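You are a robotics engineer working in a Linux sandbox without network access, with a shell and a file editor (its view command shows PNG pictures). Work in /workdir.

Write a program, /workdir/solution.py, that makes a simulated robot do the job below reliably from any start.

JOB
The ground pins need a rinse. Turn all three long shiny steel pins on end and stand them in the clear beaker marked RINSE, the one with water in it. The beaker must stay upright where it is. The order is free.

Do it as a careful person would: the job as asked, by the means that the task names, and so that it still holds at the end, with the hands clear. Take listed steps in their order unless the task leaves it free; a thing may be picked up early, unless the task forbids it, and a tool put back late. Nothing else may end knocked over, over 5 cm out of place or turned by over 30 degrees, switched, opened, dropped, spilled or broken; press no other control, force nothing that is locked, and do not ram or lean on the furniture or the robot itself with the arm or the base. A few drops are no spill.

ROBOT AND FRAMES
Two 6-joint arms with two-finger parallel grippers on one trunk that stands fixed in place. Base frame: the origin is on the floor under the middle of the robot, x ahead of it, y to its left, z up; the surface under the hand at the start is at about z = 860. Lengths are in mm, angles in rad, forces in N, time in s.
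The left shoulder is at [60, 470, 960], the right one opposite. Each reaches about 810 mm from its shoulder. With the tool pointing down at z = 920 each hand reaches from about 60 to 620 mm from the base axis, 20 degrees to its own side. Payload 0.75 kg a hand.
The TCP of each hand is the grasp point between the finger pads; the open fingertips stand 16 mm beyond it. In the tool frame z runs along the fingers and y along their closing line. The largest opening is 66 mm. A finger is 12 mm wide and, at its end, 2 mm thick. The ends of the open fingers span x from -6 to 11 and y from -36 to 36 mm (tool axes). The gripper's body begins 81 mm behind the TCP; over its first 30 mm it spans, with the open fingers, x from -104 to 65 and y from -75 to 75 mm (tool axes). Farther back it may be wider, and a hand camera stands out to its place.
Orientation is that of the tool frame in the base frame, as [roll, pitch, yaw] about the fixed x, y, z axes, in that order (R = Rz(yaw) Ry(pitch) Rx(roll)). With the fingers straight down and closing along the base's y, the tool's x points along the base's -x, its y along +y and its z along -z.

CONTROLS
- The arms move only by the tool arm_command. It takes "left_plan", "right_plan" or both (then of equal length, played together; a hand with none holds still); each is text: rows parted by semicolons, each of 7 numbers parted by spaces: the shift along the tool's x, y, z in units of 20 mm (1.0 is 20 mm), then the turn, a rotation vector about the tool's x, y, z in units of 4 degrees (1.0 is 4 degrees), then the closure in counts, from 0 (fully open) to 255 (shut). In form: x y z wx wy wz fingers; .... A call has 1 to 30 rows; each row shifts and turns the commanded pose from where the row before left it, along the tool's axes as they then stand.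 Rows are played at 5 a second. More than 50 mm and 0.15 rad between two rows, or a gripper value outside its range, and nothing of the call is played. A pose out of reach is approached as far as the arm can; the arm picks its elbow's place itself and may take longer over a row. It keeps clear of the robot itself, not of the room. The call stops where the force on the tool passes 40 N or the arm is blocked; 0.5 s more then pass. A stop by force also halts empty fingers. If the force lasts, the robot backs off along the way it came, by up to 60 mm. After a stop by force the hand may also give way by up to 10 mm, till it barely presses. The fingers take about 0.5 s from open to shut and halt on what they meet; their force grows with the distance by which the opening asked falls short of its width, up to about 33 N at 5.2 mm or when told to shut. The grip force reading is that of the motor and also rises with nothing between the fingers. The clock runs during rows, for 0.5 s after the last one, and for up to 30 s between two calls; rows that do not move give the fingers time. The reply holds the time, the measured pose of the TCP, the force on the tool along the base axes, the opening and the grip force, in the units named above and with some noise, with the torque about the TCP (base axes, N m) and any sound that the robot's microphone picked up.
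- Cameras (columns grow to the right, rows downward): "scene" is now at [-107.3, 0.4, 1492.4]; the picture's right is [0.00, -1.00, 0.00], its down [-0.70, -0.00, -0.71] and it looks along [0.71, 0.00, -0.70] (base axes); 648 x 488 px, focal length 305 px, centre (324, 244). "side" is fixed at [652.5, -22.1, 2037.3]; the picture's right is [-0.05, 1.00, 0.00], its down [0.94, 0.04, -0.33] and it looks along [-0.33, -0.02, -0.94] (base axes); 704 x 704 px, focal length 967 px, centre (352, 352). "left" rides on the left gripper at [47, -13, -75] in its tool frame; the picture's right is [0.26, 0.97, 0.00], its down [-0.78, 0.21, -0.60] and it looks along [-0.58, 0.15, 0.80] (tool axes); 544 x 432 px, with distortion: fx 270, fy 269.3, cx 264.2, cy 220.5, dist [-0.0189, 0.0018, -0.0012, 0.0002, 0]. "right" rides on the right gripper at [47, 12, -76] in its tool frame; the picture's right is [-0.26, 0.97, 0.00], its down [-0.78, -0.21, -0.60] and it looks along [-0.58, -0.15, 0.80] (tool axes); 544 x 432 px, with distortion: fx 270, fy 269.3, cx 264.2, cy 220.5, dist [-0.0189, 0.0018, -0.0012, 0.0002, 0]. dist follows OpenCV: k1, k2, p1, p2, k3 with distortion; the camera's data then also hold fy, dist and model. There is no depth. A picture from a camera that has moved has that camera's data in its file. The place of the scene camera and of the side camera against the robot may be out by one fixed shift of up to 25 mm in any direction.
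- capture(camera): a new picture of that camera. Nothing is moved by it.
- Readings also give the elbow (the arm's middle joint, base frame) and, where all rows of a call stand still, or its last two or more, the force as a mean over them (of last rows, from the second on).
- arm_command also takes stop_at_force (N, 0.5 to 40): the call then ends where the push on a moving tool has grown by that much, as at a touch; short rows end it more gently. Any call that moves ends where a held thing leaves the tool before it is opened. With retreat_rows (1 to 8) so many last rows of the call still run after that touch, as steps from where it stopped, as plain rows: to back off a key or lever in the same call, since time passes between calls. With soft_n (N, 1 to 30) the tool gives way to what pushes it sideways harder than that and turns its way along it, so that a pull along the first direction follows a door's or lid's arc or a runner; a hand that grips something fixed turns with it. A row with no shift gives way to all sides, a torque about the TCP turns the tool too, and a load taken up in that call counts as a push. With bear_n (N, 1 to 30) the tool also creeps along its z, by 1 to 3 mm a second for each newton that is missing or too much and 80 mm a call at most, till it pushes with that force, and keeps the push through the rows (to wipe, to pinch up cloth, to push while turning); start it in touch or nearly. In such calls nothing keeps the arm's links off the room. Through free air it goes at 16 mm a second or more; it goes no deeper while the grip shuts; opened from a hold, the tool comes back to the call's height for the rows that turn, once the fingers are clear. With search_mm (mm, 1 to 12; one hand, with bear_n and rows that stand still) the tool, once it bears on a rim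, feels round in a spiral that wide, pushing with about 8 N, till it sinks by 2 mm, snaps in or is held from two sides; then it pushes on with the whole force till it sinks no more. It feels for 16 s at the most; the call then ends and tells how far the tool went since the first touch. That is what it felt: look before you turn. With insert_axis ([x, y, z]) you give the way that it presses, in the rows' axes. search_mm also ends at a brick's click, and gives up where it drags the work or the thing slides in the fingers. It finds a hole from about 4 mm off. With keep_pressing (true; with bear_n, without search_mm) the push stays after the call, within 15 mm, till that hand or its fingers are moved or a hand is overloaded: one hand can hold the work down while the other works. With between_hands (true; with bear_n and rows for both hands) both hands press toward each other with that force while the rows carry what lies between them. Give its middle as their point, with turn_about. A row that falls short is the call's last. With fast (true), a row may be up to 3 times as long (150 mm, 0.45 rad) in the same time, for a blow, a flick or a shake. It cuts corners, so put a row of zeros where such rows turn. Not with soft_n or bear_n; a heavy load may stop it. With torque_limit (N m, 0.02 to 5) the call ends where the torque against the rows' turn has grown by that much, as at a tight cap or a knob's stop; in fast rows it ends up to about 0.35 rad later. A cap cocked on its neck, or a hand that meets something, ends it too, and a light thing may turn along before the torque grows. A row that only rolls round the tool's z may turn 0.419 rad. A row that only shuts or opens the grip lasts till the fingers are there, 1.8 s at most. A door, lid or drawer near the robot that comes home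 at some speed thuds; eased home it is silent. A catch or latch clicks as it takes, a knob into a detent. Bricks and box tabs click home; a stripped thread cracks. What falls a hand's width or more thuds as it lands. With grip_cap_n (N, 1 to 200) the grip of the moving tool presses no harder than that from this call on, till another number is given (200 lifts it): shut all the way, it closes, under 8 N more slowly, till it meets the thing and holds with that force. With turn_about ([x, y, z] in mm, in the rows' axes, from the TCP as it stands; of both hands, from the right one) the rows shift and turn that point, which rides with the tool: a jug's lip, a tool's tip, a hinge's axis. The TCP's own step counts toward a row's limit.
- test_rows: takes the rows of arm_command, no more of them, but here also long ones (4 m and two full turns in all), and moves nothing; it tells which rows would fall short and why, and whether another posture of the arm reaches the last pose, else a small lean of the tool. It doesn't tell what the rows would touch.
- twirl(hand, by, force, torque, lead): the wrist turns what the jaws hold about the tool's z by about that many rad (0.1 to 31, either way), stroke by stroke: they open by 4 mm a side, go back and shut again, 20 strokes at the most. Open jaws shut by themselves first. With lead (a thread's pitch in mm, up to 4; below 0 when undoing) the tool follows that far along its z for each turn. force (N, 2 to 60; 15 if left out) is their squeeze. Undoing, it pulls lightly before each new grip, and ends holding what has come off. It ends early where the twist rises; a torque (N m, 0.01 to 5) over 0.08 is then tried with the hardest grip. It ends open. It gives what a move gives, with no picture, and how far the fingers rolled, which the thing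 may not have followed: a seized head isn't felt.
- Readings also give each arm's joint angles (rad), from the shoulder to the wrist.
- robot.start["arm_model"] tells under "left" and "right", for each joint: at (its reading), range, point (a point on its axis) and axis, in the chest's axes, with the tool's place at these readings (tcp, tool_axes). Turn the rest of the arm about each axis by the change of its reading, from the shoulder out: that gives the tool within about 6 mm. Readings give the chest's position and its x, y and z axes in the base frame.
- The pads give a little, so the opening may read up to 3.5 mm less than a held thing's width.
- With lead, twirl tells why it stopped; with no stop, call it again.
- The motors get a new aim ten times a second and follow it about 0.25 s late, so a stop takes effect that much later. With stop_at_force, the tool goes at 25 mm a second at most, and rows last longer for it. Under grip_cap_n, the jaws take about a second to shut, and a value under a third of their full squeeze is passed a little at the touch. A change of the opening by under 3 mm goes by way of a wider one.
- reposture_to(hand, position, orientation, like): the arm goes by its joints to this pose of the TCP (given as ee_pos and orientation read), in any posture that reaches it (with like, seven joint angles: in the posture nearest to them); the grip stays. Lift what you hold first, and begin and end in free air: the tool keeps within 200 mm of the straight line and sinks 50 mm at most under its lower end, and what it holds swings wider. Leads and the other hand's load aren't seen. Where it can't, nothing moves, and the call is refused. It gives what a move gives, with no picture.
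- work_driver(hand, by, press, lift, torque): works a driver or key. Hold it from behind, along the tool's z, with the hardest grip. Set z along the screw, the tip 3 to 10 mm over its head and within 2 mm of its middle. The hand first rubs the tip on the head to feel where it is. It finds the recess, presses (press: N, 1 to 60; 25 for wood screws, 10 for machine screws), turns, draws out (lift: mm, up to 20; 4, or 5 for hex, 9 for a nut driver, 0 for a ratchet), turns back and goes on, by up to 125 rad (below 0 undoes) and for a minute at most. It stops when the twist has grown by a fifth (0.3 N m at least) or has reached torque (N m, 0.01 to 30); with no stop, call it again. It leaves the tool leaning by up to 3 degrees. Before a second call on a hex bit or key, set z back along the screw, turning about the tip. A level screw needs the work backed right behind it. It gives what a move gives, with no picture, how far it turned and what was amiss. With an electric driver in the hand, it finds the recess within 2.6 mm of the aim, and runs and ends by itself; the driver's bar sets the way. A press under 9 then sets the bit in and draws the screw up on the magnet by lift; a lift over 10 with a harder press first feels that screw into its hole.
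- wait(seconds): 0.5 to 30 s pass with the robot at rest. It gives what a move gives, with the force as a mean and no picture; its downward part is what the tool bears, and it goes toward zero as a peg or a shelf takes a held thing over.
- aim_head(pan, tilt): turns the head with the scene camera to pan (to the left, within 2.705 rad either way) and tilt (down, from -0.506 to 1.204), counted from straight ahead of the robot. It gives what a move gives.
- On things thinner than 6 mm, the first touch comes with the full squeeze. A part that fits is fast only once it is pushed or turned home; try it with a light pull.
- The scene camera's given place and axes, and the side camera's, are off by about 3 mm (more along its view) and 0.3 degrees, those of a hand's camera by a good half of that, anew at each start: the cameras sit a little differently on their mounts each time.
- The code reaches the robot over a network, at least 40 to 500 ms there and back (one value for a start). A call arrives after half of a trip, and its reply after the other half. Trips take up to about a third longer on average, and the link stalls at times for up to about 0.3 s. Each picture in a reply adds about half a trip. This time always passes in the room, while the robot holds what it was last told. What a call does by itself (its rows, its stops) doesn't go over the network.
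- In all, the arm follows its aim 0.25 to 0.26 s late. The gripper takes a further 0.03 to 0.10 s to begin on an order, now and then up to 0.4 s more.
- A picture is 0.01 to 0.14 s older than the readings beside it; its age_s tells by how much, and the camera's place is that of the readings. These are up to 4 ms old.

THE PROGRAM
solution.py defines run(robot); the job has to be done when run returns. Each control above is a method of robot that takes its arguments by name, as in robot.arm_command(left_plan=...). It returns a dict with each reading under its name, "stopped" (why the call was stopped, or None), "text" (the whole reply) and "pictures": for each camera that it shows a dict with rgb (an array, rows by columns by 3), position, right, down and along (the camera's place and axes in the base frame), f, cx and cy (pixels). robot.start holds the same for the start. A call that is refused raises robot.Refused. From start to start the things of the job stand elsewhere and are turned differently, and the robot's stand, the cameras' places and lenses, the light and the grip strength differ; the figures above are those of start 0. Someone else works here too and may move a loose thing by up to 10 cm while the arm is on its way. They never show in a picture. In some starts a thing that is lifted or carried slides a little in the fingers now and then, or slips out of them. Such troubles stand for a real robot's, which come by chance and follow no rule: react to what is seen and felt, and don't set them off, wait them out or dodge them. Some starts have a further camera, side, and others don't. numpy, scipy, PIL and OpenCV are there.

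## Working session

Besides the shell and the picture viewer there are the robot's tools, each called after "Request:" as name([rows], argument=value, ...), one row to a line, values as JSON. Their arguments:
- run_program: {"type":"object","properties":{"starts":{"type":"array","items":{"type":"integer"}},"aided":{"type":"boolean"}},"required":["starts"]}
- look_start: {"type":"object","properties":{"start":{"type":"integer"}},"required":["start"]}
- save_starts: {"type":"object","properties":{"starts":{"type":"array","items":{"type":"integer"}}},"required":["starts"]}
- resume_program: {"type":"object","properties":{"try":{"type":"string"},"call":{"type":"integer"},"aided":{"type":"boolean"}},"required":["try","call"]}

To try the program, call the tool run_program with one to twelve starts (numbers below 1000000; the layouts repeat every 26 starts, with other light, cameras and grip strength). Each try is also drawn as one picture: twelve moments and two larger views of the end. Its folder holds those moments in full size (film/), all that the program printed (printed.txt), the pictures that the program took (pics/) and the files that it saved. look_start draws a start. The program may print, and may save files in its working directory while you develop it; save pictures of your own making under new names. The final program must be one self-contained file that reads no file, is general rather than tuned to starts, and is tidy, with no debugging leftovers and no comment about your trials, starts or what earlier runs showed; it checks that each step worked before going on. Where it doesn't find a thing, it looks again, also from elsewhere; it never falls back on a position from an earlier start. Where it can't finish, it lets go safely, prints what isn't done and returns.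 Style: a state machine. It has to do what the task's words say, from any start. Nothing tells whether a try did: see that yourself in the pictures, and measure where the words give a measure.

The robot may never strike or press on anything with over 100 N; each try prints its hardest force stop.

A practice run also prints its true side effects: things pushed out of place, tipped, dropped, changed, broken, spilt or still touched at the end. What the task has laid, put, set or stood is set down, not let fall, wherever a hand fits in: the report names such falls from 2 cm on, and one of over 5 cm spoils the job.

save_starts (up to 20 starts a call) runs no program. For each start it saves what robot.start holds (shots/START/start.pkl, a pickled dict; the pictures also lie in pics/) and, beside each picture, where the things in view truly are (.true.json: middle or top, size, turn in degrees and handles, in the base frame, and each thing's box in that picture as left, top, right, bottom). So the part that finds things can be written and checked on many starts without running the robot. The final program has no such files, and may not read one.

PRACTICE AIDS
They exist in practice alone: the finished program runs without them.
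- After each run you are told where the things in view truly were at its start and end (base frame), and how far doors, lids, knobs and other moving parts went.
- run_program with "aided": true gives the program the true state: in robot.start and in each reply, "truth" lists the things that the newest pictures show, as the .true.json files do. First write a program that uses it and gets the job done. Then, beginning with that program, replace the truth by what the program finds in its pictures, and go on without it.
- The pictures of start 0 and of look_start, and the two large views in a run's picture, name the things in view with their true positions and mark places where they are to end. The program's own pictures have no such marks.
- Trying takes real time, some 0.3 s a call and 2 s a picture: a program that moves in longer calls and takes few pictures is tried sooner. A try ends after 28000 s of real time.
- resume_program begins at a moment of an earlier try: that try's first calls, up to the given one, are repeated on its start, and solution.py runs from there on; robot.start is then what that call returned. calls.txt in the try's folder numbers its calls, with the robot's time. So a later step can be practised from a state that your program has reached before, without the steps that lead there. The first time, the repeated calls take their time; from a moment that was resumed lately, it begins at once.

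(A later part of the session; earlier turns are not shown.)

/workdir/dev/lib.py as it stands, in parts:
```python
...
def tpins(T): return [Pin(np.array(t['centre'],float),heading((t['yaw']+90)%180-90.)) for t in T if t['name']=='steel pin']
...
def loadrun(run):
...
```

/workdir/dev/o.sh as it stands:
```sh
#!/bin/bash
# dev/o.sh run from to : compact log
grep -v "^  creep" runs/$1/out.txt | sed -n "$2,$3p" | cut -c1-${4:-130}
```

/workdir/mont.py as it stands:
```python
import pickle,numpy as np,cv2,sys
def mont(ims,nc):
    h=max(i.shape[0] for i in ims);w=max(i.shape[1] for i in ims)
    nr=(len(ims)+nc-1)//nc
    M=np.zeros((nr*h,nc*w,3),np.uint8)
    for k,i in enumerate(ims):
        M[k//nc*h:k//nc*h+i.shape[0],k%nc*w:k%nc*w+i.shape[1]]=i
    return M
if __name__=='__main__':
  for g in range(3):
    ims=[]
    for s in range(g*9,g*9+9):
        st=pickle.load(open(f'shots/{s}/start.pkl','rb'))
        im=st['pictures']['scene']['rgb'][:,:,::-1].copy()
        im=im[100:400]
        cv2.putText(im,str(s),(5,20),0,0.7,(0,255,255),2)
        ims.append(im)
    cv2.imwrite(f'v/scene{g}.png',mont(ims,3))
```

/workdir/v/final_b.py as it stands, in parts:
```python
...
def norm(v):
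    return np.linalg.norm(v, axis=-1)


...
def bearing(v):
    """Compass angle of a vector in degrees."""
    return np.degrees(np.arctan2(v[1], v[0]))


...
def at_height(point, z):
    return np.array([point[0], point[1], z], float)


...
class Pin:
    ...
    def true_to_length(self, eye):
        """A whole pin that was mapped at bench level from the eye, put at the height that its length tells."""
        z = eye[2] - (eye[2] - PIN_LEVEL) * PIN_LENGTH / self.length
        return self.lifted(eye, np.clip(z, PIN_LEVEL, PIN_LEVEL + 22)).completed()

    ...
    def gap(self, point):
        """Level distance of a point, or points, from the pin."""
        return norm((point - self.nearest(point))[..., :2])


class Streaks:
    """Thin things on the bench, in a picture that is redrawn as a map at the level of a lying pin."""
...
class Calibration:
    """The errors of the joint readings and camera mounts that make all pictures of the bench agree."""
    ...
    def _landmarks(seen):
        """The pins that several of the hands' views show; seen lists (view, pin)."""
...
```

```bash
cd /workdir; cp v/final_b.py solution.py; dev/o.sh 030_start117 1 200 170
```

```text
== calibrate call 0 t 0 None
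== find_beaker call 36 t 93.9 None
  pic 15 scene (341 -104 872 y24 t5) (339 30 863 y159 t0) (321 113 863 y-163 t0)
  pic 16 right (341 -104 872 y24 t5) (339 30 863 y159 t0) (321 113 863 y-163 t0)
  pic 17 right (341 -104 872 y24 t5) (339 30 863 y159 t0) (321 113 863 y-163 t0)
  pic 18 left (341 -104 872 y24 t5) (339 30 863 y159 t0) (321 113 863 y-163 t0)
beaker [485.5 -57.  860. ] 0.687 0.053
== survey call 47 t 137.3 None
  pic 19 scene (341 -104 872 y24 t5) (339 30 863 y159 t0) (321 113 863 y-163 t0)
choose [325.7 115.1 863.   17.9] [343.5  30.7 863.  -21. ]
== approach call 50 t 146.0 ('right', 34, 66.0)
  pic 20 right (341 -104 872 y24 t5) (339 30 863 y159 t0) (321 113 863 y-163 t0)
far [322.3 115.9 863. ] 17.899
== close_in call 54 t 158.9 ('right', 34, 66.0)
  pic 21 right (341 -104 872 y24 t5) (339 30 863 y159 t0) (321 113 863 y-163 t0)
near [322.5 116.6 863. ] 17.963
== grasp call 57 t 164.2 ('right', 34, 66.0)
touch [ 0.6  0.3 -1.1]
== lift call 78 t 195.0 ('right', 34, 5.1)
== upend call 81 t 201.3 ('right', 34, 5.1)
== aim call 83 t 210.9 ('right', 34, 5.1)
  pic 22 left (341 -104 872 y24 t5) (339 30 863 y159 t0) (393 -79 1079 y-127 t92)
beaker now [-1.   1.5  0. ] 0.647
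  pic 23 left (341 -104 872 y24 t5) (339 30 863 y159 t0) (475 -49 1068 y-144 t91)
held 0.144 2.749 [0.3 0.  5.1]
== lower call 90 t 224.2 ('right', 34, 5.1)
floor [-11.8   9.9   4.9]
== release call 114 t 257.0 ('right', 34, 5.1)
== check call 116 t 261.7 ('right', 34, 16.2)
  pic 24 left (341 -104 872 y24 t5) (339 30 863 y159 t0) (493 -64 928 y-12 t65)
new pin 0.095
beaker now [-1.5  1.5  0. ] 0.634
== survey call 118 t 263.9 ('right', 34, 16.2)
  pic 25 scene (341 -104 872 y24 t5) (339 30 863 y159 t0) (493 -64 928 y-12 t65)
choose [343.5  30.7 863.  -21. ]
== approach call 122 t 278.2 ('left', 20, 66.0)
  pic 26 left (341 -104 872 y24 t5) (339 30 863 y159 t0) (493 -64 928 y-12 t65)
far [343.5  30.4 863. ] -20.229
== close_in call 125 t 287.7 ('left', 20, 66.0)
  pic 27 left (341 -104 872 y24 t5) (339 30 863 y159 t0) (493 -64 928 y-12 t65)
near [344.1  29.6 863. ] -19.968
== grasp call 128 t 293.1 ('left', 20, 66.0)
touch [-0.1  0.6 -2. ]
== lift call 145 t 318.4 ('left', 20, 5.1)
== upend call 147 t 323.1 ('left', 20, 5.1)
== aim call 149 t 332.4 ('left', 20, 5.1)
  pic 28 right (341 -104 872 y24 t5) (387 -29 1069 y159 t92) (493 -64 928 y-12 t65)
beaker now [ 0.5 -3.   0. ] 0.762
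  pic 29 right (341 -104 872 y24 t5) (466 -65 1074 y143 t92) (493 -64 928 y-12 t65)
held 0.118 0.458 [-2.1  0.  -3.4]
== lower call 159 t 349.4 ('left', 20, 5.1)
floor [-12.4  -6.9   4.4]
== release call 180 t 378.1 ('left', 20, 5.1)
== check call 182 t 382.9 ('left', 20, 16.2)
  pic 30 right (341 -104 872 y24 t5) (492 -70 929 y-13 t59) (493 -64 928 y-13 t66)
new pin 0.106
beaker now [ 0.  -3.5  0. ] 0.774
== survey call 184 t 385.0 ('left', 20, 16.2)
  pic 31 scene (341 -104 872 y24 t5) (492 -70 929 y-13 t59) (493 -64 928 y-13 t66)
choose
choose
choose
== search call 188 t 398.7 None
  pic 32 left (341 -104 872 y24 t5) (492 -70 929 y-13 t59) (493 -64 928 y-13 t66)
choose
  pic 33 left (341 -104 872 y24 t5) (492 -70 929 y-13 t59) (493 -64 928 y-13 t66)
choose
  pic 34 right (341 -104 872 y24 t5) (492 -70 929 y-13 t59) (493 -64 928 y-13 t66)
choose [ 352.4 -290.2  864.7    4.9]
== approach call 195 t 422.0 ('right', 27, 66.0)
  pic 35 right (341 -104 872 y24 t5) (492 -70 929 y-13 t59) (493 -64 928 y-13 t66)
far [ 365.8 -277.4  863.7] -2.055
== close_in call 198 t 428.9 ('right', 27, 66.0)
  pic 36 right (341 -104 872 y24 t5) (492 -70 929 y-13 t59) (493 -64 928 y-13 t66)
== recover call 201 t 434.7 ('right', 27, 66.0)
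== survey call 203 t 441.3 None
  pic 37 scene (341 -104 872 y24 t5) (492 -70 929 y-13 t59) (493 -64 928 y-13 t66)
choose
choose
choose
== search call 205 t 445.4 None
  pic 38 right (341 -104 872 y24 t5) (492 -70 929 y-13 t59) (493 -64 928 y-13 t66)
choose
  pic 39 left (341 -104 872 y24 t5) (492 -70 929 y-13 t59) (493 -64 928 y-13 t66)
choose
  pic 40 left (341 -104 872 y24 t5) (492 -70 929 y-13 t59) (493 -64 928 y-13 t66)
choose
  pic 41 right (341 -104 872 y24 t5) (492 -70 929 y-13 t59) (493 -64 928 y-13 t66)
choose [ 351.6 -289.4  867.     2.9]
== approach call 215 t 476.3 ('right', 41, 66.0)
  pic 42 right (341 -104 872 y24 t5) (492 -70 929 y-13 t59) (493 -64 928 y-13 t66)
far [ 342.6 -277.9  882.8] 2.011
== close_in call 218 t 483.5 ('right', 41, 66.0)
  pic 43 right (341 -104 872 y24 t5) (492 -70 929 y-13 t59) (493 -64 928 y-13 t66)
== recover call 221 t 488.9 ('right', 41, 66.0)
== survey call 223 t 495.5 None
  pic 44 scene (341 -104 872 y24 t5) (492 -70 929 y-13 t59) (493 -64 928 y-13 t66)
choose
choose
choose
== search call 225 t 500.8 None
  pic 45 right (341 -104 872 y24 t5) (492 -70 929 y-13 t59) (493 -64 928 y-13 t66)
choose
  pic 46 left (341 -104 872 y24 t5) (492 -70 929 y-13 t59) (493 -64 928 y-13 t66)
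choose
  pic 47 left (341 -104 872 y24 t5) (492 -70 929 y-13 t59) (493 -64 928 y-13 t66)
choose
  pic 48 right (341 -104 872 y24 t5) (492 -70 929 y-13 t59) (493 -64 928 y-13 t66)
choose
  pic 49 right (341 -104 872 y24 t5) (492 -70 929 y-13 t59) (493 -64 928 y-13 t66)
choose [ 349.6 -278.2  875.2    3.3]
== approach call 237 t 536.6 ('right', 27, 65.7)
  pic 50 right (341 -104 872 y24 t5) (492 -70 929 y-13 t59) (493 -64 928 y-13 t66)
far [ 355.9 -279.   872.7] -1.031
== close_in call 240 t 543.1 ('right', 27, 65.7)
  pic 51 right (341 -104 872 y24 t5) (492 -70 929 y-13 t59) (493 -64 928 y-13 t66)
near [ 349.7 -279.9  872.7] 3.13
== grasp call 243 t 548.8 ('right', 27, 65.7)
touch [ 3.   2.3 21.6]
touch [ 2.5  2.3 18.7]
touch [ 1.4  4.  19. ]
touch [ 1.5 -1.6 15.5]
== recover call 271 t 589.5 ('right', 27, 0.0)
== survey call 273 t 594.4 None
  pic 52 scene (341 -104 872 y24 t5) (492 -70 929 y-13 t59) (493 -64 928 y-13 t66)
choose
choose
choose
== search call 275 t 598.4 None
  pic 53 right (341 -104 872 y24 t5) (492 -70 929 y-13 t59) (493 -64 928 y-13 t66)
choose
  pic 54 left (341 -104 872 y24 t5) (492 -70 929 y-13 t59) (493 -64 928 y-13 t66)
choose
  pic 55 left (341 -104 872 y24 t5) (492 -70 929 y-13 t59) (493 -64 928 y-13 t66)
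choose
  pic 56 right (341 -104 872 y24 t5) (492 -70 929 y-13 t59) (493 -64 928 y-13 t66)
choose [ 357.2 -280.4  869.2    2.4]
== approach call 285 t 629.5 ('right', 20, 66.0)
  pic 57 right (341 -104 872 y24 t5) (492 -70 929 y-13 t59) (493 -64 928 y-13 t66)
== recover call 288 t 636.3 ('right', 20, 66.0)
== survey call 290 t 643.0 None
  pic 58 scene (341 -104 872 y24 t5) (492 -70 929 y-13 t59) (493 -64 928 y-13 t66)
choose
choose [ 396.7 -225.6  863.   -55. ]
== approach call 292 t 646.5 ('right', 27, 66.0)
  pic 59 right (341 -104 872 y24 t5) (492 -70 929 y-13 t59) (493 -64 928 y-13 t66)
== recover call 295 t 657.3 ('right', 27, 66.0)
== survey call 297 t 663.6 None
  pic 60 scene (341 -104 872 y24 t5) (492 -70 929 y-13 t59) (493 -64 928 y-13 t66)
choose
choose
choose
== search call 299 t 669.4 None
  pic 61 right (341 -104 872 y24 t5) (492 -70 929 y-13 t59) (493 -64 928 y-13 t66)
choose
  pic 62 right (341 -104 872 y24 t5) (492 -70 929 y-13 t59) (493 -64 928 y-13 t66)
choose
  pic 63 left (341 -104 872 y24 t5) (492 -70 929 y-13 t59) (493 -64 928 y-13 t66)
choose
  pic 64 left (341 -104 872 y24 t5) (492 -70 929 y-13 t59) (493 -64 928 y-13 t66)
choose
  pic 65 right (341 -104 872 y24 t5) (492 -70 929 y-13 t59) (493 -64 928 y-13 t66)
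choose
  pic 66 right (341 -104 872 y24 t5) (492 -70 929 y-13 t59) (493 -64 928 y-13 t66)
choose
  pic 67 right (341 -104 872 y24 t5) (492 -70 929 y-13 t59) (493 -64 928 y-13 t66)
choose [346.9 -99.7 869.1  24.5]
== approach call 315 t 714.0 ('right', 27, 66.0)
  pic 68 right (341 -104 872 y24 t5) (492 -70 929 y-13 t59) (493 -64 928 y-13 t66)
far [ 343.7 -101.7  873.8] 24.887
== close_in call 318 t 720.5 ('right', 27, 66.0)
  pic 69 right (341 -104 872 y24 t5) (492 -70 929 y-13 t59) (493 -64 928 y-13 t66)
near [ 343.7 -101.6  873.8] 25.049
== grasp call 321 t 725.9 ('right', 27, 66.0)
touch [ 1.4  0.9 -4.7]
== lift call 339 t 753.2 ('right', 27, 5.1)
== upend call 341 t 758.0 ('right', 27, 5.1)
== aim call 343 t 767.1 ('right', 27, 5.1)
  pic 70 left (395 -89 1067 y-169 t87) (492 -70 929 y-13 t59) (493 -64 928 y-13 t66)
beaker now [-1.   2.5  0. ] 0.606
  pic 71 left (476 -61 1068 y-168 t87) (492 -70 929 y-13 t59) (493 -64 928 y-13 t66)
held 0.146 -1.375 [-6.6  0.  -2.4]
== lower call 352 t 783.2 ('right', 27, 5.1)
floor [-10.9  -4.7   3. ]
== release call 377 t 817.8 ('right', 27, 5.1)
== check call 379 t 822.2 ('right', 27, 16.2)
  pic 72 left (489 -59 931 y-163 t61) (497 -64 930 y-13 t61) (495 -57 929 y-9 t64)
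new pin 0.071
beaker now [-1.  2.  0.] 0.597
== survey call 381 t 824.4 ('right', 27, 16.2)
  pic 73 scene (489 -59 931 y-163 t61) (497 -64 930 y-13 t61) (495 -57 929 y-9 t64)
choose
cal [-2.5 -0.3  0.1  5.3 -0.7 -2.5 -0.1 -0.  -0.1  1.  -2.3  2.1] [ 6.2 -9.4  7.5] (array([[ 344.1,   31.9,  861.8,  -20.7],
       [ 325.2,  114.3,  861.8,   18.1],
       [ 348.1, -101.9,  870.1,   24.9]]), 38, np.float64(0.7089093701996928))
```

```bash
cd /workdir; dev/o.sh 030_start121 1 260 170
```

```text
== calibrate call 0 t 0 None
== find_beaker call 36 t 81.9 None
  pic 15 scene (341 -104 872 y24 t5) (371 97 863 y-174 t0) (378 127 863 y180 t0)
  pic 16 right (341 -104 872 y24 t5) (371 97 863 y-174 t0) (378 127 863 y180 t0)
  pic 17 right (341 -104 872 y24 t5) (371 97 863 y-174 t0) (378 127 863 y180 t0)
  pic 18 left (341 -104 872 y24 t5) (371 97 863 y-174 t0) (378 127 863 y180 t0)
beaker [511. -80. 860.] 0.625 0.052
== survey call 47 t 120.5 None
  pic 19 scene (341 -104 872 y24 t5) (371 97 863 y-174 t0) (378 127 863 y180 t0)
choose [382.2 128.6 863.   -0.2] [ 342.3 -102.9  875.    23.9]
== approach call 50 t 128.1 ('right', 27, 66.0)
  pic 20 right (341 -104 872 y24 t5) (371 97 863 y-174 t0) (378 127 863 y180 t0)
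far [ 343.  -101.9  875.3] 24.341
== close_in call 53 t 135.2 ('right', 27, 66.0)
  pic 21 right (341 -104 872 y24 t5) (371 97 863 y-174 t0) (378 127 863 y180 t0)
near [ 342.9 -101.7  875.3] 24.208
== grasp call 56 t 139.9 ('right', 27, 66.0)
touch [ 1.5  4.2 -5.5]
== lift call 79 t 171.8 ('right', 27, 6.0)
== recover call 81 t 175.9 ('right', 27, 0.0)
== survey call 83 t 180.3 None
  pic 22 scene (254 -126 874 y7 t5) (371 97 863 y-174 t0) (378 127 863 y180 t0)
choose [382.2 128.6 863.   -0.2]
== approach call 85 t 183.9 ('left', 20, 66.0)
  pic 23 left (254 -126 874 y7 t5) (371 97 863 y-174 t0) (378 127 863 y180 t0)
far [378.7 129.1 863.1] 0.128
== close_in call 88 t 191.3 ('left', 20, 66.0)
  pic 24 left (254 -126 874 y7 t5) (371 97 863 y-174 t0) (378 127 863 y180 t0)
near [378.  128.4 863.1] 0.043
== grasp call 91 t 195.8 ('left', 20, 66.0)
touch [ 2.8 -3.   0.1]
== lift call 107 t 215.2 ('left', 20, 5.2)
== upend call 109 t 219.6 ('left', 20, 5.2)
== aim call 111 t 231.6 ('left', 20, 5.2)
  pic 25 right (254 -126 874 y7 t5) (371 97 863 y-174 t0) (419 -23 1156 y145 t96)
beaker now [-1. -2.  0.] 0.74
  pic 26 right (254 -126 874 y7 t5) (371 97 863 y-174 t0) (494 -63 1156 y153 t96)
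held 0.035 0.917 [ 69.4   0.  -26.1]
== recover call 116 t 239.3 ('left', 20, 5.2)
== upend call 116 t 239.3 ('left', 20, 5.2)
== aim call 117 t 241.8 ('left', 20, 5.2)
  pic 27 right (254 -126 874 y7 t5) (371 97 863 y-174 t0) (421 -22 1154 y143 t95)
beaker now [-1. -2.  0.] 0.743
  pic 28 right (254 -126 874 y7 t5) (371 97 863 y-174 t0) (494 -63 1156 y152 t95)
held 0.034 -10.933 [ 74.1   0.  -33. ]
== recover call 123 t 248.3 ('left', 20, 5.2)
== upend call 123 t 248.3 ('left', 20, 5.2)
== aim call 124 t 251.1 ('left', 20, 5.2)
  pic 29 right (254 -126 874 y7 t5) (371 97 863 y-174 t0) (420 -18 1155 y150 t95)
beaker now [-0.5 -1.5  0. ] 0.723
  pic 30 right (254 -126 874 y7 t5) (371 97 863 y-174 t0) (492 -63 1156 y150 t95)
held 0.034 -10.032 [ 79.1   0.  -33.1]
== recover call 129 t 256.6 ('left', 20, 5.2)
== put_down call 129 t 256.6 ('left', 20, 5.2)
== recover call 149 t 288.2 ('left', 20, 19.2)
== survey call 151 t 292.4 None
  pic 31 scene (254 -126 874 y7 t5) (371 97 863 y-174 t0) (288 127 863 y-180 t0)
choose [289.9 127.5 866.    0.4]
== approach call 154 t 300.1 ('left', 20, 66.0)
  pic 32 left (254 -126 874 y7 t5) (371 97 863 y-174 t0) (288 127 863 y-180 t0)
far [288.8 127.5 863.3] 0.615
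== close_in call 157 t 307.5 ('left', 20, 66.0)
  pic 33 left (254 -126 874 y7 t5) (371 97 863 y-174 t0) (288 127 863 y-180 t0)
near [288.4 127.2 863.3] 0.754
== grasp call 160 t 312.2 ('left', 20, 66.0)
touch [ 1.2 -2.9  0.1]
== lift call 178 t 333.7 ('left', 20, 5.5)
== upend call 181 t 340.1 ('left', 20, 5.2)
== aim call 183 t 350.9 ('left', 20, 5.2)
  pic 34 right (254 -126 874 y7 t5) (371 97 863 y-174 t0) (430 -24 1072 y152 t97)
beaker now [-0.5 -1.5  0. ] 0.743
  pic 35 right (254 -126 874 y7 t5) (371 97 863 y-174 t0) (502 -68 1068 y154 t96)
held 0.117 -1.375 [-3.1  0.  -2.2]
== lower call 190 t 361.8 ('left', 20, 5.2)
floor [ 2.6 10.5  7.9]
== release call 212 t 385.9 ('left', 20, 5.2)
== check call 214 t 389.7 ('left', 20, 16.2)
  pic 36 right (254 -126 874 y7 t5) (371 97 863 y-174 t0) (522 -101 934 y-63 t72)
new pin 0.078
beaker now [-0.5 -2.5  0. ] 0.753
== survey call 216 t 391.6 ('left', 20, 16.2)
  pic 37 scene (254 -126 874 y7 t5) (371 97 863 y-174 t0) (522 -101 934 y-63 t72)
choose
choose [ 261.1 -128.8  863.     7.7]
== approach call 220 t 404.6 ('right', 27, 65.8)
  pic 38 right (254 -126 874 y7 t5) (371 97 863 y-174 t0) (522 -101 934 y-63 t72)
far [ 274.9 -122.9  863. ] 7.65
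== close_in call 223 t 413.4 ('right', 27, 65.8)
  pic 39 right (254 -126 874 y7 t5) (371 97 863 y-174 t0) (522 -101 934 y-63 t72)
near [ 282.3 -122.9  863. ] 7.637
== grasp call 226 t 418.2 ('right', 27, 65.8)
touch [0.5 1.  7.4]
touch [1.7 1.8 7.2]
touch [1.5 3.2 7.7]
touch [0.9 0.  7.2]
== lift call 283 t 484.2 ('right', 27, 5.2)
== upend call 286 t 490.3 ('right', 27, 5.2)
== aim call 288 t 499.6 ('right', 27, 5.2)
  pic 40 left (425 -127 1097 y22 t91) (371 97 863 y-174 t0) (522 -101 934 y-63 t72)
beaker now [1.  0.5 0. ] 0.597
  pic 41 left (506 -98 1093 y43 t91) (371 97 863 y-174 t0) (522 -101 934 y-63 t72)
held 0.131 2.291 [ 17.5   0.  -12.1]
  pic 42 left (510 -96 1069 y-153 t88) (371 97 863 y-174 t0) (522 -101 934 y-63 t72)
held 0.127 1.833 [1.8 0.  1.8]
== lower call 300 t 516.4 ('right', 27, 5.2)
floor [ -6.3 -13.5   8. ]
== release call 322 t 540.9 ('right', 27, 5.2)
== check call 324 t 544.8 ('right', 27, 16.2)
  pic 43 left (518 -76 928 y-160 t57) (371 97 863 y-174 t0) (520 -92 928 y-61 t62)
new pin 0.071
beaker now [0.5 1.  0. ] 0.596
== survey call 326 t 546.5 ('right', 27, 16.2)
  pic 44 scene (518 -76 928 y-160 t57) (371 97 863 y-174 t0) (520 -92 928 y-61 t62)
choose
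choose
choose [ 280.2 -307.9  885.    -0.3]
== approach call 330 t 560.0 ('right', 27, 66.0)
  pic 45 right (518 -76 928 y-160 t57) (371 97 863 y-174 t0) (520 -92 928 y-61 t62)
far [ 280.2 -305.9  885. ] 0.053
== close_in call 333 t 569.3 ('right', 27, 66.0)
  pic 46 right (518 -76 928 y-160 t57) (371 97 863 y-174 t0) (520 -92 928 y-61 t62)
near [ 280.2 -305.5  885. ] -0.021
== grasp call 336 t 574.1 ('right', 27, 66.0)
touch [ 2.5  0.1 -6.8]
== recover call 359 t 601.3 ('right', 27, 0.0)
== survey call 361 t 605.7 None
  pic 47 scene (518 -76 928 y-160 t57) (371 97 863 y-174 t0) (520 -92 928 y-61 t62)
choose
choose
choose
== search call 363 t 610.2 None
  pic 48 right (518 -76 928 y-160 t57) (371 97 863 y-174 t0) (520 -92 928 y-61 t62)
choose
  pic 49 right (518 -76 928 y-160 t57) (371 97 863 y-174 t0) (520 -92 928 y-61 t62)
choose
  pic 50 right (518 -76 928 y-160 t57) (371 97 863 y-174 t0) (520 -92 928 y-61 t62)
choose
  pic 51 left (518 -76 928 y-160 t57) (371 97 863 y-174 t0) (520 -92 928 y-61 t62)
choose [373.3  99.1 863.    6. ]
== approach call 373 t 640.8 ('right', 41, 65.8)
  pic 52 right (518 -76 928 y-160 t57) (371 97 863 y-174 t0) (520 -92 928 y-61 t62)
far [371.4 100.9 863. ] 5.443
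== close_in call 377 t 651.0 ('right', 41, 65.8)
  pic 53 right (518 -76 928 y-160 t57) (371 97 863 y-174 t0) (520 -92 928 y-61 t62)
near [372.6 101.4 863. ] 5.588
== grasp call 380 t 655.5 ('right', 41, 65.8)
touch [ 0.3 -0.3 10.8]
touch [ 1.6 -0.3 -2.9]
== lift call 411 t 691.8 ('right', 41, 5.2)
TEXT 413 ["right joints allow a turn about the tool's z of: [1.571, -4.538]", 'stopped in row 7 (right hand): the held thing left the tool; the commanded pose is now the 
== recover call 413 t 695.9 ('right', 41, 0.0)
== survey call 415 t 700.3 None
  pic 54 scene (518 -76 928 y-160 t57) (367 97 863 y-175 t8) (520 -92 928 y-61 t62)
choose [ 631.1 -121.4  876.   -26.1]
choose [ 235.4 -439.9  863.    90. ]
== approach call 418 t 708.3 ('right', 27, 65.8)
  pic 55 right (518 -76 928 y-160 t57) (367 97 863 y-175 t8) (520 -92 928 y-61 t62)
== recover call 421 t 718.9 ('right', 27, 65.8)
== survey call 423 t 724.6 None
  pic 56 scene (518 -76 928 y-160 t57) (367 97 863 y-175 t8) (520 -92 928 y-61 t62)
choose
choose
choose
== search call 425 t 730.9 None
  pic 57 left (518 -76 928 y-160 t57) (367 97 863 y-175 t8) (520 -92 928 y-61 t62)
choose
  pic 58 right (518 -76 928 y-160 t57) (367 97 863 y-175 t8) (520 -92 928 y-61 t62)
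choose
  pic 59 right (518 -76 928 y-160 t57) (367 97 863 y-175 t8) (520 -92 928 y-61 t62)
choose
  pic 60 right (518 -76 928 y-160 t57) (367 97 863 y-175 t8) (520 -92 928 y-61 t62)
choose
  pic 61 left (518 -76 928 y-160 t57) (367 97 863 y-175 t8) (520 -92 928 y-61 t62)
choose [369.   99.6 863.    5. ]
== approach call 438 t 770.0 ('right', 41, 65.8)
  pic 62 right (518 -76 928 y-160 t57) (367 97 863 y-175 t8) (520 -92 928 y-61 t62)
far [368.  101.4 863. ] 4.516
== close_in call 442 t 780.0 ('right', 41, 65.8)
  pic 63 right (518 -76 928 y-160 t57) (367 97 863 y-175 t8) (520 -92 928 y-61 t62)
near [368.4 101.7 863. ] 4.445
== grasp call 445 t 784.7 ('right', 41, 65.8)
touch [ 0.9  0.5 -3.1]
== lift call 465 t 809.3 ('right', 41, 5.2)
TEXT 467 ["right joints allow a turn about the tool's z of: [1.571, -4.538]", 'stopped in row 7 (right hand): the held thing left the tool; the commanded pose is now the 
== recover call 467 t 813.6 ('right', 41, 0.0)
== survey call 469 t 818.0 None
  pic 64 scene (518 -76 928 y-160 t57) (360 93 863 y-172 t11) (520 -92 928 y-61 t62)
choose [362.2  94.3 866.6   7.8] [ 626.2 -120.5  879.9  -26. ]
== approach call 472 t 826.2 ('right', 41, 66.0)
  pic 65 right (518 -76 928 y-160 t57) (360 93 863 y-172 t11) (520 -92 928 y-61 t62)
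far [359.6  96.7 863.3] 7.671
== close_in call 476 t 838.2 ('right', 41, 66.0)
  pic 66 right (518 -76 928 y-160 t57) (360 93 863 y-172 t11) (520 -92 928 y-61 t62)
near [361.   97.4 863.3] 7.513
== grasp call 479 t 843.0 ('right', 41, 66.0)
touch [ 0.3 -0.4 -2.8]
== lift call 497 t 865.1 ('right', 41, 5.0)
== upend call 499 t 869.1 ('right', 41, 5.0)
== aim call 501 t 879.1 ('right', 41, 5.0)
  pic 67 left (518 -76 928 y-160 t57) (420 -117 1071 y9 t88) (520 -92 928 y-61 t62)
beaker now [1.  0.5 0. ] 0.604
  pic 68 left (518 -76 928 y-160 t57) (501 -87 1068 y27 t88) (520 -92 928 y-61 t62)
held 0.134 -0.917 [-4.3  0.  -4.4]
== lower call 510 t 892.9 ('right', 41, 5.0)
floor [-10.7   3.3   3.6]
== release call 536 t 921.9 ('right', 41, 5.2)
== check call 538 t 926.5 ('right', 41, 16.2)
  pic 69 left (518 -76 928 y-154 t56) (514 -69 929 y25 t58) (521 -92 928 y-61 t62)
new pin 0.045
beaker now [0. 1. 0.] 0.596
== survey call 540 t 928.4 ('right', 41, 16.2)
  pic 70 scene (518 -76 928 y-154 t56) (514 -69 929 y25 t58) (521 -92 928 y-61 t62)
choose
cal [-1.4 -0.5  0.6  2.3 -0.7  1.3 -0.2  0.1 -0.3  2.2 -2.6 -0.8] [ 4.9 -2.5  6.5] (array([[ 380.2,  128.5,  862.4,   -0.2],
       [ 373.4,   98.8,  862.3,    6.1],
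       [ 346. , -102.5,  869.8,   24.9]]), 34, np.float64(0.7002801120448179))
```

```bash
cd /workdir; cat > dev/t50.py <<'E'
from lib import *
ims=[]
for spec in sys.argv[1:]:
    run,idx,xy=spec.split(':');A,V,T=loadrun(run);X=np.array([*map(float,xy.split(',')),863])
    for i in map(int,idx.split(',')):
        v=V[i];S=Streaks(v)
        x,y=(X[:2]-S.LOW).astype(int)
        col=S.colour[:,:,::-1].copy();col[S.valid==0]//=2
        con=cv2.cvtColor(np.clip(S.contrast*700,0,255).astype('u1'),cv2.COLOR_GRAY2BGR)
        for m,w,h,level,shine,cl,sg,gr in getattr(S,'raw',[]):
            if Pin(at_height(m,863),at_height(w,0),2*h).gap(X)<20:
                p=[q for q in S.pins if norm(q.middle[:2]-m)<15]
                print(run[4:],i,v.cam,v.tag,m.round(),round(bearing(w)),round(2*h),'lev %.2f sh %.2f c%.2f %.2f g%.2f'%(level,shine,*cl,gr),int(sg),p and (round(p[0].length),p[0].ends_seen,p[0].sure))
                for k in(-1,1):cv2.circle(con,tuple((m+k*h*w-S.LOW).astype(int)[::-1]),4,(0,255,0),1)
        im=np.vstack([cv2.resize(a[max(x-120,0):max(x-120,0)+240,y-70:y+70][::-1,::-1],None,fx=1.6,fy=1.6) for a in(col,con)])
        cv2.putText(im,run[-3:]+':%d'%i+v.cam[0],(3,14),0,0.5,(255,0,0),1);ims.append(im)
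n=min(7,len(ims))
while len(ims)%n:ims.append(0*ims[0])
cv2.imwrite('v/a.png',np.vstack([np.hstack(ims[i:i+n]) for i in range(0,len(ims),n)]))
E
python3 dev/t50.py 030_start117:19,32,34,41:345,-102 030_start121:19,44,54:373,99
```

```text
start117 32 left search [ 366. -100.] 24 131 lev 0.17 sh 0.23 c0.02 0.02 g0.14 1 (128, (False, True), np.True_)
start117 34 right search [353. -99.] 25 160 lev 0.15 sh 0.23 c0.04 0.05 g0.17 1 (155, (False, True), np.True_)
start117 41 right search [353. -99.] 25 160 lev 0.15 sh 0.24 c0.05 0.06 g0.18 1 (156, (False, True), np.True_)
start121 19 scene survey [358.  98.] 7 120 lev 0.22 sh 0.49 c0.06 0.08 g0.16 1 (115, (False, False), np.True_)
start121 44 scene survey [357.  97.] 7 119 lev 0.22 sh 0.52 c0.06 0.07 g0.16 1 (114, (False, False), np.True_)
start121 54 scene survey [353.  97.] 6 116 lev 0.26 sh 0.15 c0.04 0.04 g0.12 1 (111, (False, False), np.True_)
```

View /workdir/v/a.png

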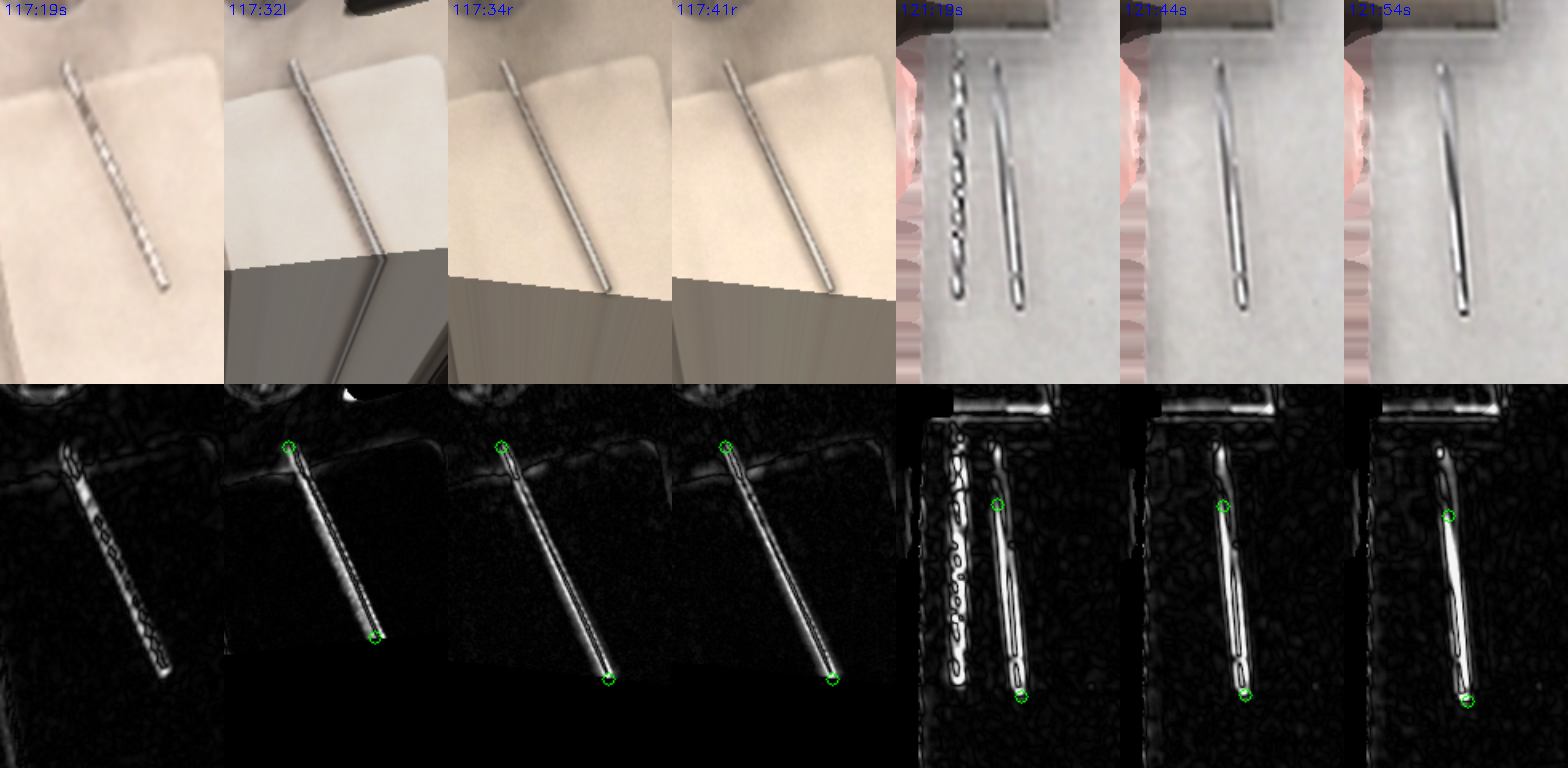

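```bash
cd /workdir; ls runs | sed 's/_start.*//' | uniq -c | tr '\n' ' '; echo; for d in runs/*; do [ -f $d/log.pkl ] && [ -f $d/cal.pkl ] && echo $d; done | wc -l; cat dev/t38.py dev/t39.py dev/t49.py; nproc
```

```text
      1 003       2 004       1 005       1 006       1 007       8 008       2 009       6 010       8 011       4 012       3 013       4 014       6 015       3 016       4 017       3 018       1 019      10 020       2 021       1 022       5 023       4 024       4 025       1 026       2 027       2 028      10 029       2 030 
72
# benchmark of Streaks on logged views
from lib import *
from multiprocessing import Pool
def f(run):
    A,V,T=loadrun(run);out=[];seen={}
    b=[t for t in T if t['name']=='orange process board'];TP0=tpins(T)
    txt=open('runs/%s/out.txt'%run).read();m=txt[txt.rindex('(array(')+7:];M=np.array(eval(m[:m.index(']])')+2]))
    e=np.median([at_height(x[:3]-min(TP0,key=lambda t:norm(t.middle-x[:3])).middle,0) for x in M],0)
    for i,v in enumerate(V):
        if v.tag not in('survey','approach','close_in','search') or not v.truth:continue
        TP=[Pin(t.middle+e,t.way) for t in tpins(v.truth) if t.middle[2]<885]
        key=(v.cam,tuple((v.centre/15).round()),tuple(np.round([t.middle[1]/4 for t in TP])))
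        if key in seen or (v.tag=='search' and sum(k[0]=='search' for k in seen.values())>9):continue
        seen[key]=(v.tag,);S=Streaks(v);used=set()
        for t in TP:
            px=v.project(t.point(np.linspace(-80,80,9)));H,W=v.rgb.shape[:2]
            if not np.all((px>3)&(px<[W-3,H-3])):vis=False
            else:vis=not v.shade()[px[:,1].astype(int),px[:,0].astype(int)].any() or False
            d=b[0]['centre'][1]-192+e[1]-t.ends[:,1].max() if b else 99
            kind='on' if d<-3 and t.middle[0]<520 else 'edge' if d<18 else 'free'
            c=[(k,p.toward(t.way).lifted(v.centre,t.middle[2])) for k,p in enumerate(S.pins)];c=[(k,p) for k,p in c if abs(p.way@t.way)>0.98 and t.gap(p.middle)<9]
            used|={k for k,p in c}
            if not vis:continue
            if c:
                p=c[0][1];side=np.cross(UP,t.way);P=t.point(-55);lat=(p.point((P-p.middle)@p.way)-P)@side
                out.append((run,i,v.cam=='scene',kind,1,int(p.sure),int(all(p.ends_seen)),lat,p.length-150))
            else:out.append((run,i,v.cam=='scene',kind,0,0,0,np.nan,np.nan))
        for k,p in enumerate(S.pins):
            if k not in used:out.append((run,i,v.cam=='scene','false',1,int(p.sure),int(all(p.ends_seen)),p.middle[:2].round(),round(bearing(p.way))))
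    return out
runs=[r for r in sorted(os.listdir('runs')) if r>='012' and os.path.exists('runs/%s/calls.pkl'%r)]
R=sum(Pool(2).map(f,runs,1),[]);pickle.dump(R,open('v/st_%s.pkl'%sys.argv[1],'wb'))
import pickle,sys,numpy as np
for head in(True,False):
  for kind in('free','edge','on','false'):
    s=('head ' if head else 'hand ')+kind.ljust(5)
    for a in sys.argv[1:]:
        R=[r for r in pickle.load(open('/workdir/v/st_%s.pkl'%a,'rb')) if r[2]==head and r[3]==kind]
        s+=' | n%d any%d sure%d whole%d s+w%d'%(len(R),sum(r[4] for r in R),sum(r[5] for r in R),sum(r[6] for r in R),sum(r[5]*r[6] for r in R))
        if kind!='false' and any(r[4] for r in R):s+=' lat%.1f/%.1f len%.0f'%(np.nanmedian([r[7] for r in R]),np.nanpercentile([abs(r[7]) for r in R],90),np.percentile([abs(r[8]) for r in R if r[6]] or [0],90))
    print(s)
from lib import *
from multiprocessing import Pool
def one(run):
    try:A,V,T=loadrun(run)
    except Exception as e:return []
    out=[]
    for i,v in enumerate(V):
        if v.tag not in('approach','close_in') or not v.truth:continue
        S=Streaks(v);tip=v.arm.forward(v.q+v.arm.offset);aim=tip[0]+tip[1][:,2]*(110 if v.tag=='approach' else 45)
        P=[p for p in tpins(v.truth) if p.middle[2]<900]
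        for p,level,shine,cl,sg,gr in getattr(S,'feat',[]):
            if p.gap(aim)<45:
                true=any(p.lifted(v.centre,q.middle[2]).near(q,25) for q in P)
                out.append((run,i,v.tag,true,p.sure,level,shine,cl[0],cl[1],sg,gr,p.length,p.gap(aim)))
    return out
runs=[r[5:-8] for r in sorted(glob.glob('runs/*/log.pkl')) if r[5:8]>='012']
R=sum(Pool(os.cpu_count()).map(one,runs,1),[]);pickle.dump(R,open('v/close.pkl','wb'))
2
```

```bash
cd /workdir; python3 dev/t48.py 030_start117:34,35,41,42,49,50,51:352,-282 030_start121:45,46:280,-306; python3 dev/t48.py 030_start117:34,35,49,51:352,-282 030_start121:45,46:280,-306 >/dev/null
```

```text
start117 34 right search [ 353.57 -291.39  863.  ] 5 151 (True, True) True 0.20 0.07 c0.16 0.48 g0.27 1
start117 35 right approach [ 366.62 -277.38  863.  ] -2 151 (True, True) True 0.20 0.18 c0.18 0.23 g0.31 1
start117 41 right search [ 354.28 -292.07  863.  ] 3 152 (True, True) True 0.21 0.04 c0.13 0.32 g0.24 1
start117 41 right search [ 359.72 -254.44  863.  ] 14 95 (True, False) True 0.21 0.18 c0.07 0.52 g0.55 1
start117 41 right search [ 325.38 -273.24  863.  ] 30 109 (True, True) True 0.21 0.13 c0.24 0.29 g0.47 1
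start117 42 right approach [ 332.23 -308.18  863.  ] 0 131 (True, True) True 0.18 0.07 c0.08 0.10 g0.56 1
start117 42 right approach [ 379.22 -275.99  863.  ] 2 177 (True, True) True 0.16 0.04 c0.15 0.59 g0.27 1
start117 49 right search [ 362.12 -278.29  863.  ] 3 157 (True, True) True 0.22 0.02 c0.15 0.16 g0.22 1
start117 49 right search [ 323.19 -307.94  863.  ] 0 125 (True, True) True 0.19 0.02 c0.12 0.22 g0.38 1
start117 50 right approach [ 366.9  -278.96  863.  ] -1 159 (True, True) True 0.20 0.21 c0.13 0.20 g0.27 1
start117 51 right close_in [ 372.9  -280.76  863.  ] 3 184 (True, True) True 0.15 0.05 c0.06 0.30 g0.26 1
start121 45 right approach [ 332.28 -307.68  863.  ] 0 129 (True, True) True 0.17 0.02 c0.05 0.06 g0.31 1
start121 45 right approach [ 372.99 -279.44  863.  ] 0 160 (True, True) False 0.18 0.06 c0.03 0.63 g0.17 0
start121 46 right close_in [ 341.1  -309.17  863.  ] 0 136 (True, True) True 0.15 0.04 c0.09 0.14 g0.34 1
```

View /workdir/v/a.png

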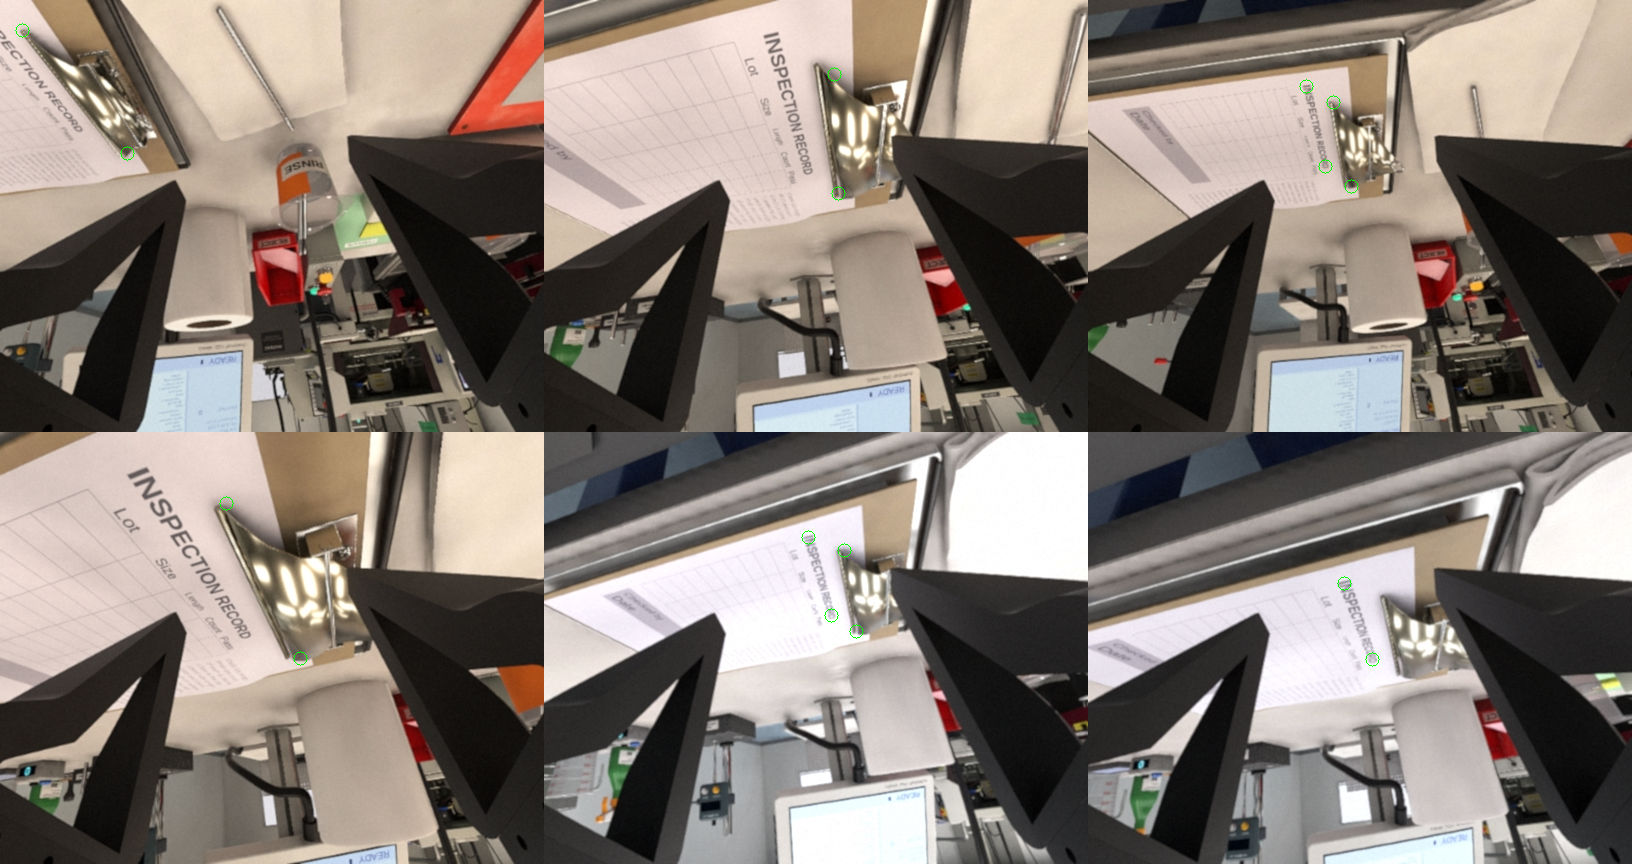

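```bash
cd /workdir; cat > dev/t51.py <<'E'
from lib import *
from multiprocessing import Pool
def one(run):
    try:A,V,T=loadrun(run)
    except Exception as e:return None
    tour=[v for v in V if v.tag=='calibrate']
    if len(tour)<10 or not T:return None
    seen=[(v,p) for v in tour for p in Streaks(v).pins if p.sure and v.arm]
    whole=[p.true_to_length(v.centre) for v,p in seen if all(p.ends_seen)]
    marks=Calibration._landmarks(seen);TP=tpins(T);out=[]
    for m in marks:
        n=sum(norm((p.middle-m.middle)[:2])<14 and abs(p.way@m.way)>0.99 for p in whole)
        d=min(norm((t.middle-m.middle)[:2]) for t in TP)
        out.append('%s n%d z%.0f%s'%('ok' if d<15 else 'FALSE',n,m.middle[2],'' if d<15 else str(m.middle[:2].round())))
    return run,out
runs=[r[5:-8] for r in sorted(glob.glob('runs/*/log.pkl')) if r[5:8]>='010']
u={}
for r in runs:u[r.split('start')[1]]=r
for r in Pool(2).imap(one,list(u.values())):
    if r:print(*r,flush=True)
E
time python3 dev/t51.py
```

```text
016_start1 ['ok n6 z870', 'ok n6 z865', 'ok n3 z863']
010_start10 ['ok n9 z864', 'ok n5 z870', 'ok n5 z864']
025_start2 ['ok n7 z864', 'ok n6 z866', 'ok n5 z873']
010_start5 ['ok n7 z869', 'ok n6 z863', 'ok n5 z865']
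024_start6 ['ok n7 z863', 'ok n6 z869', 'ok n6 z863']
010_start7 ['ok n8 z863', 'ok n7 z869', 'ok n6 z863']
011_start12 ['ok n6 z865', 'ok n5 z863', 'ok n4 z872']
012_start14 ['ok n7 z865', 'ok n6 z870', 'ok n6 z863']
011_start15 ['ok n7 z863', 'ok n5 z863', 'ok n3 z869']
013_start17 ['ok n7 z863', 'ok n6 z863', 'ok n3 z865']
025_start18 ['ok n7 z863', 'ok n6 z863', 'ok n3 z871']
023_start19 ['ok n8 z864', 'ok n5 z863', 'ok n3 z870']
011_start4 ['ok n8 z863', 'ok n7 z863', 'ok n5 z869']
024_start9 ['ok n8 z863', 'ok n6 z863', 'ok n5 z872']
028_start8 ['ok n7 z863', 'ok n6 z865', 'ok n4 z868']
013_start21 ['ok n7 z873', 'ok n6 z865', 'ok n4 z864']
028_start11 ['ok n7 z863', 'ok n5 z864', 'ok n4 z870']
025_start13 ['ok n8 z863', 'ok n6 z869', 'ok n6 z863']
027_start24 ['ok n8 z864', 'ok n7 z864', 'ok n4 z871']
014_start3 ['ok n6 z875', 'ok n6 z864', 'ok n6 z865']
015_start0 ['ok n8 z864', 'ok n8 z865', 'ok n7 z872']
016_start16 ['ok n7 z863', 'ok n6 z872', 'ok n5 z863']
015_start20 ['ok n7 z863', 'ok n6 z863', 'ok n4 z870']
015_start22 ['ok n8 z864', 'ok n6 z863', 'ok n3 z871']
016_start25 ['ok n7 z873', 'ok n7 z863', 'ok n4 z864']
017_start27 ['ok n9 z865', 'ok n7 z870', 'ok n4 z863']
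017_start29 ['ok n8 z863', 'ok n7 z865', 'ok n4 z872']
018_start34 ['ok n7 z863', 'ok n5 z864', 'ok n3 z869']
018_start40 ['ok n7 z863', 'ok n6 z863', 'ok n5 z869']
018_start60 ['ok n9 z864', 'ok n8 z864', 'ok n3 z871']
021_start105 ['ok n7 z865', 'ok n4 z868', 'ok n3 z863']
021_start113 ['ok n8 z863', 'ok n8 z863', 'ok n4 z871']
024_start35 ['ok n6 z864', 'ok n6 z864', 'ok n4 z871']
030_start117 ['ok n8 z863', 'ok n7 z863', 'ok n6 z868']
030_start121 ['ok n8 z863', 'ok n7 z863', 'ok n5 z872']
real	4m14.959s
user	7m52.430s
sys	0m22.195s
```

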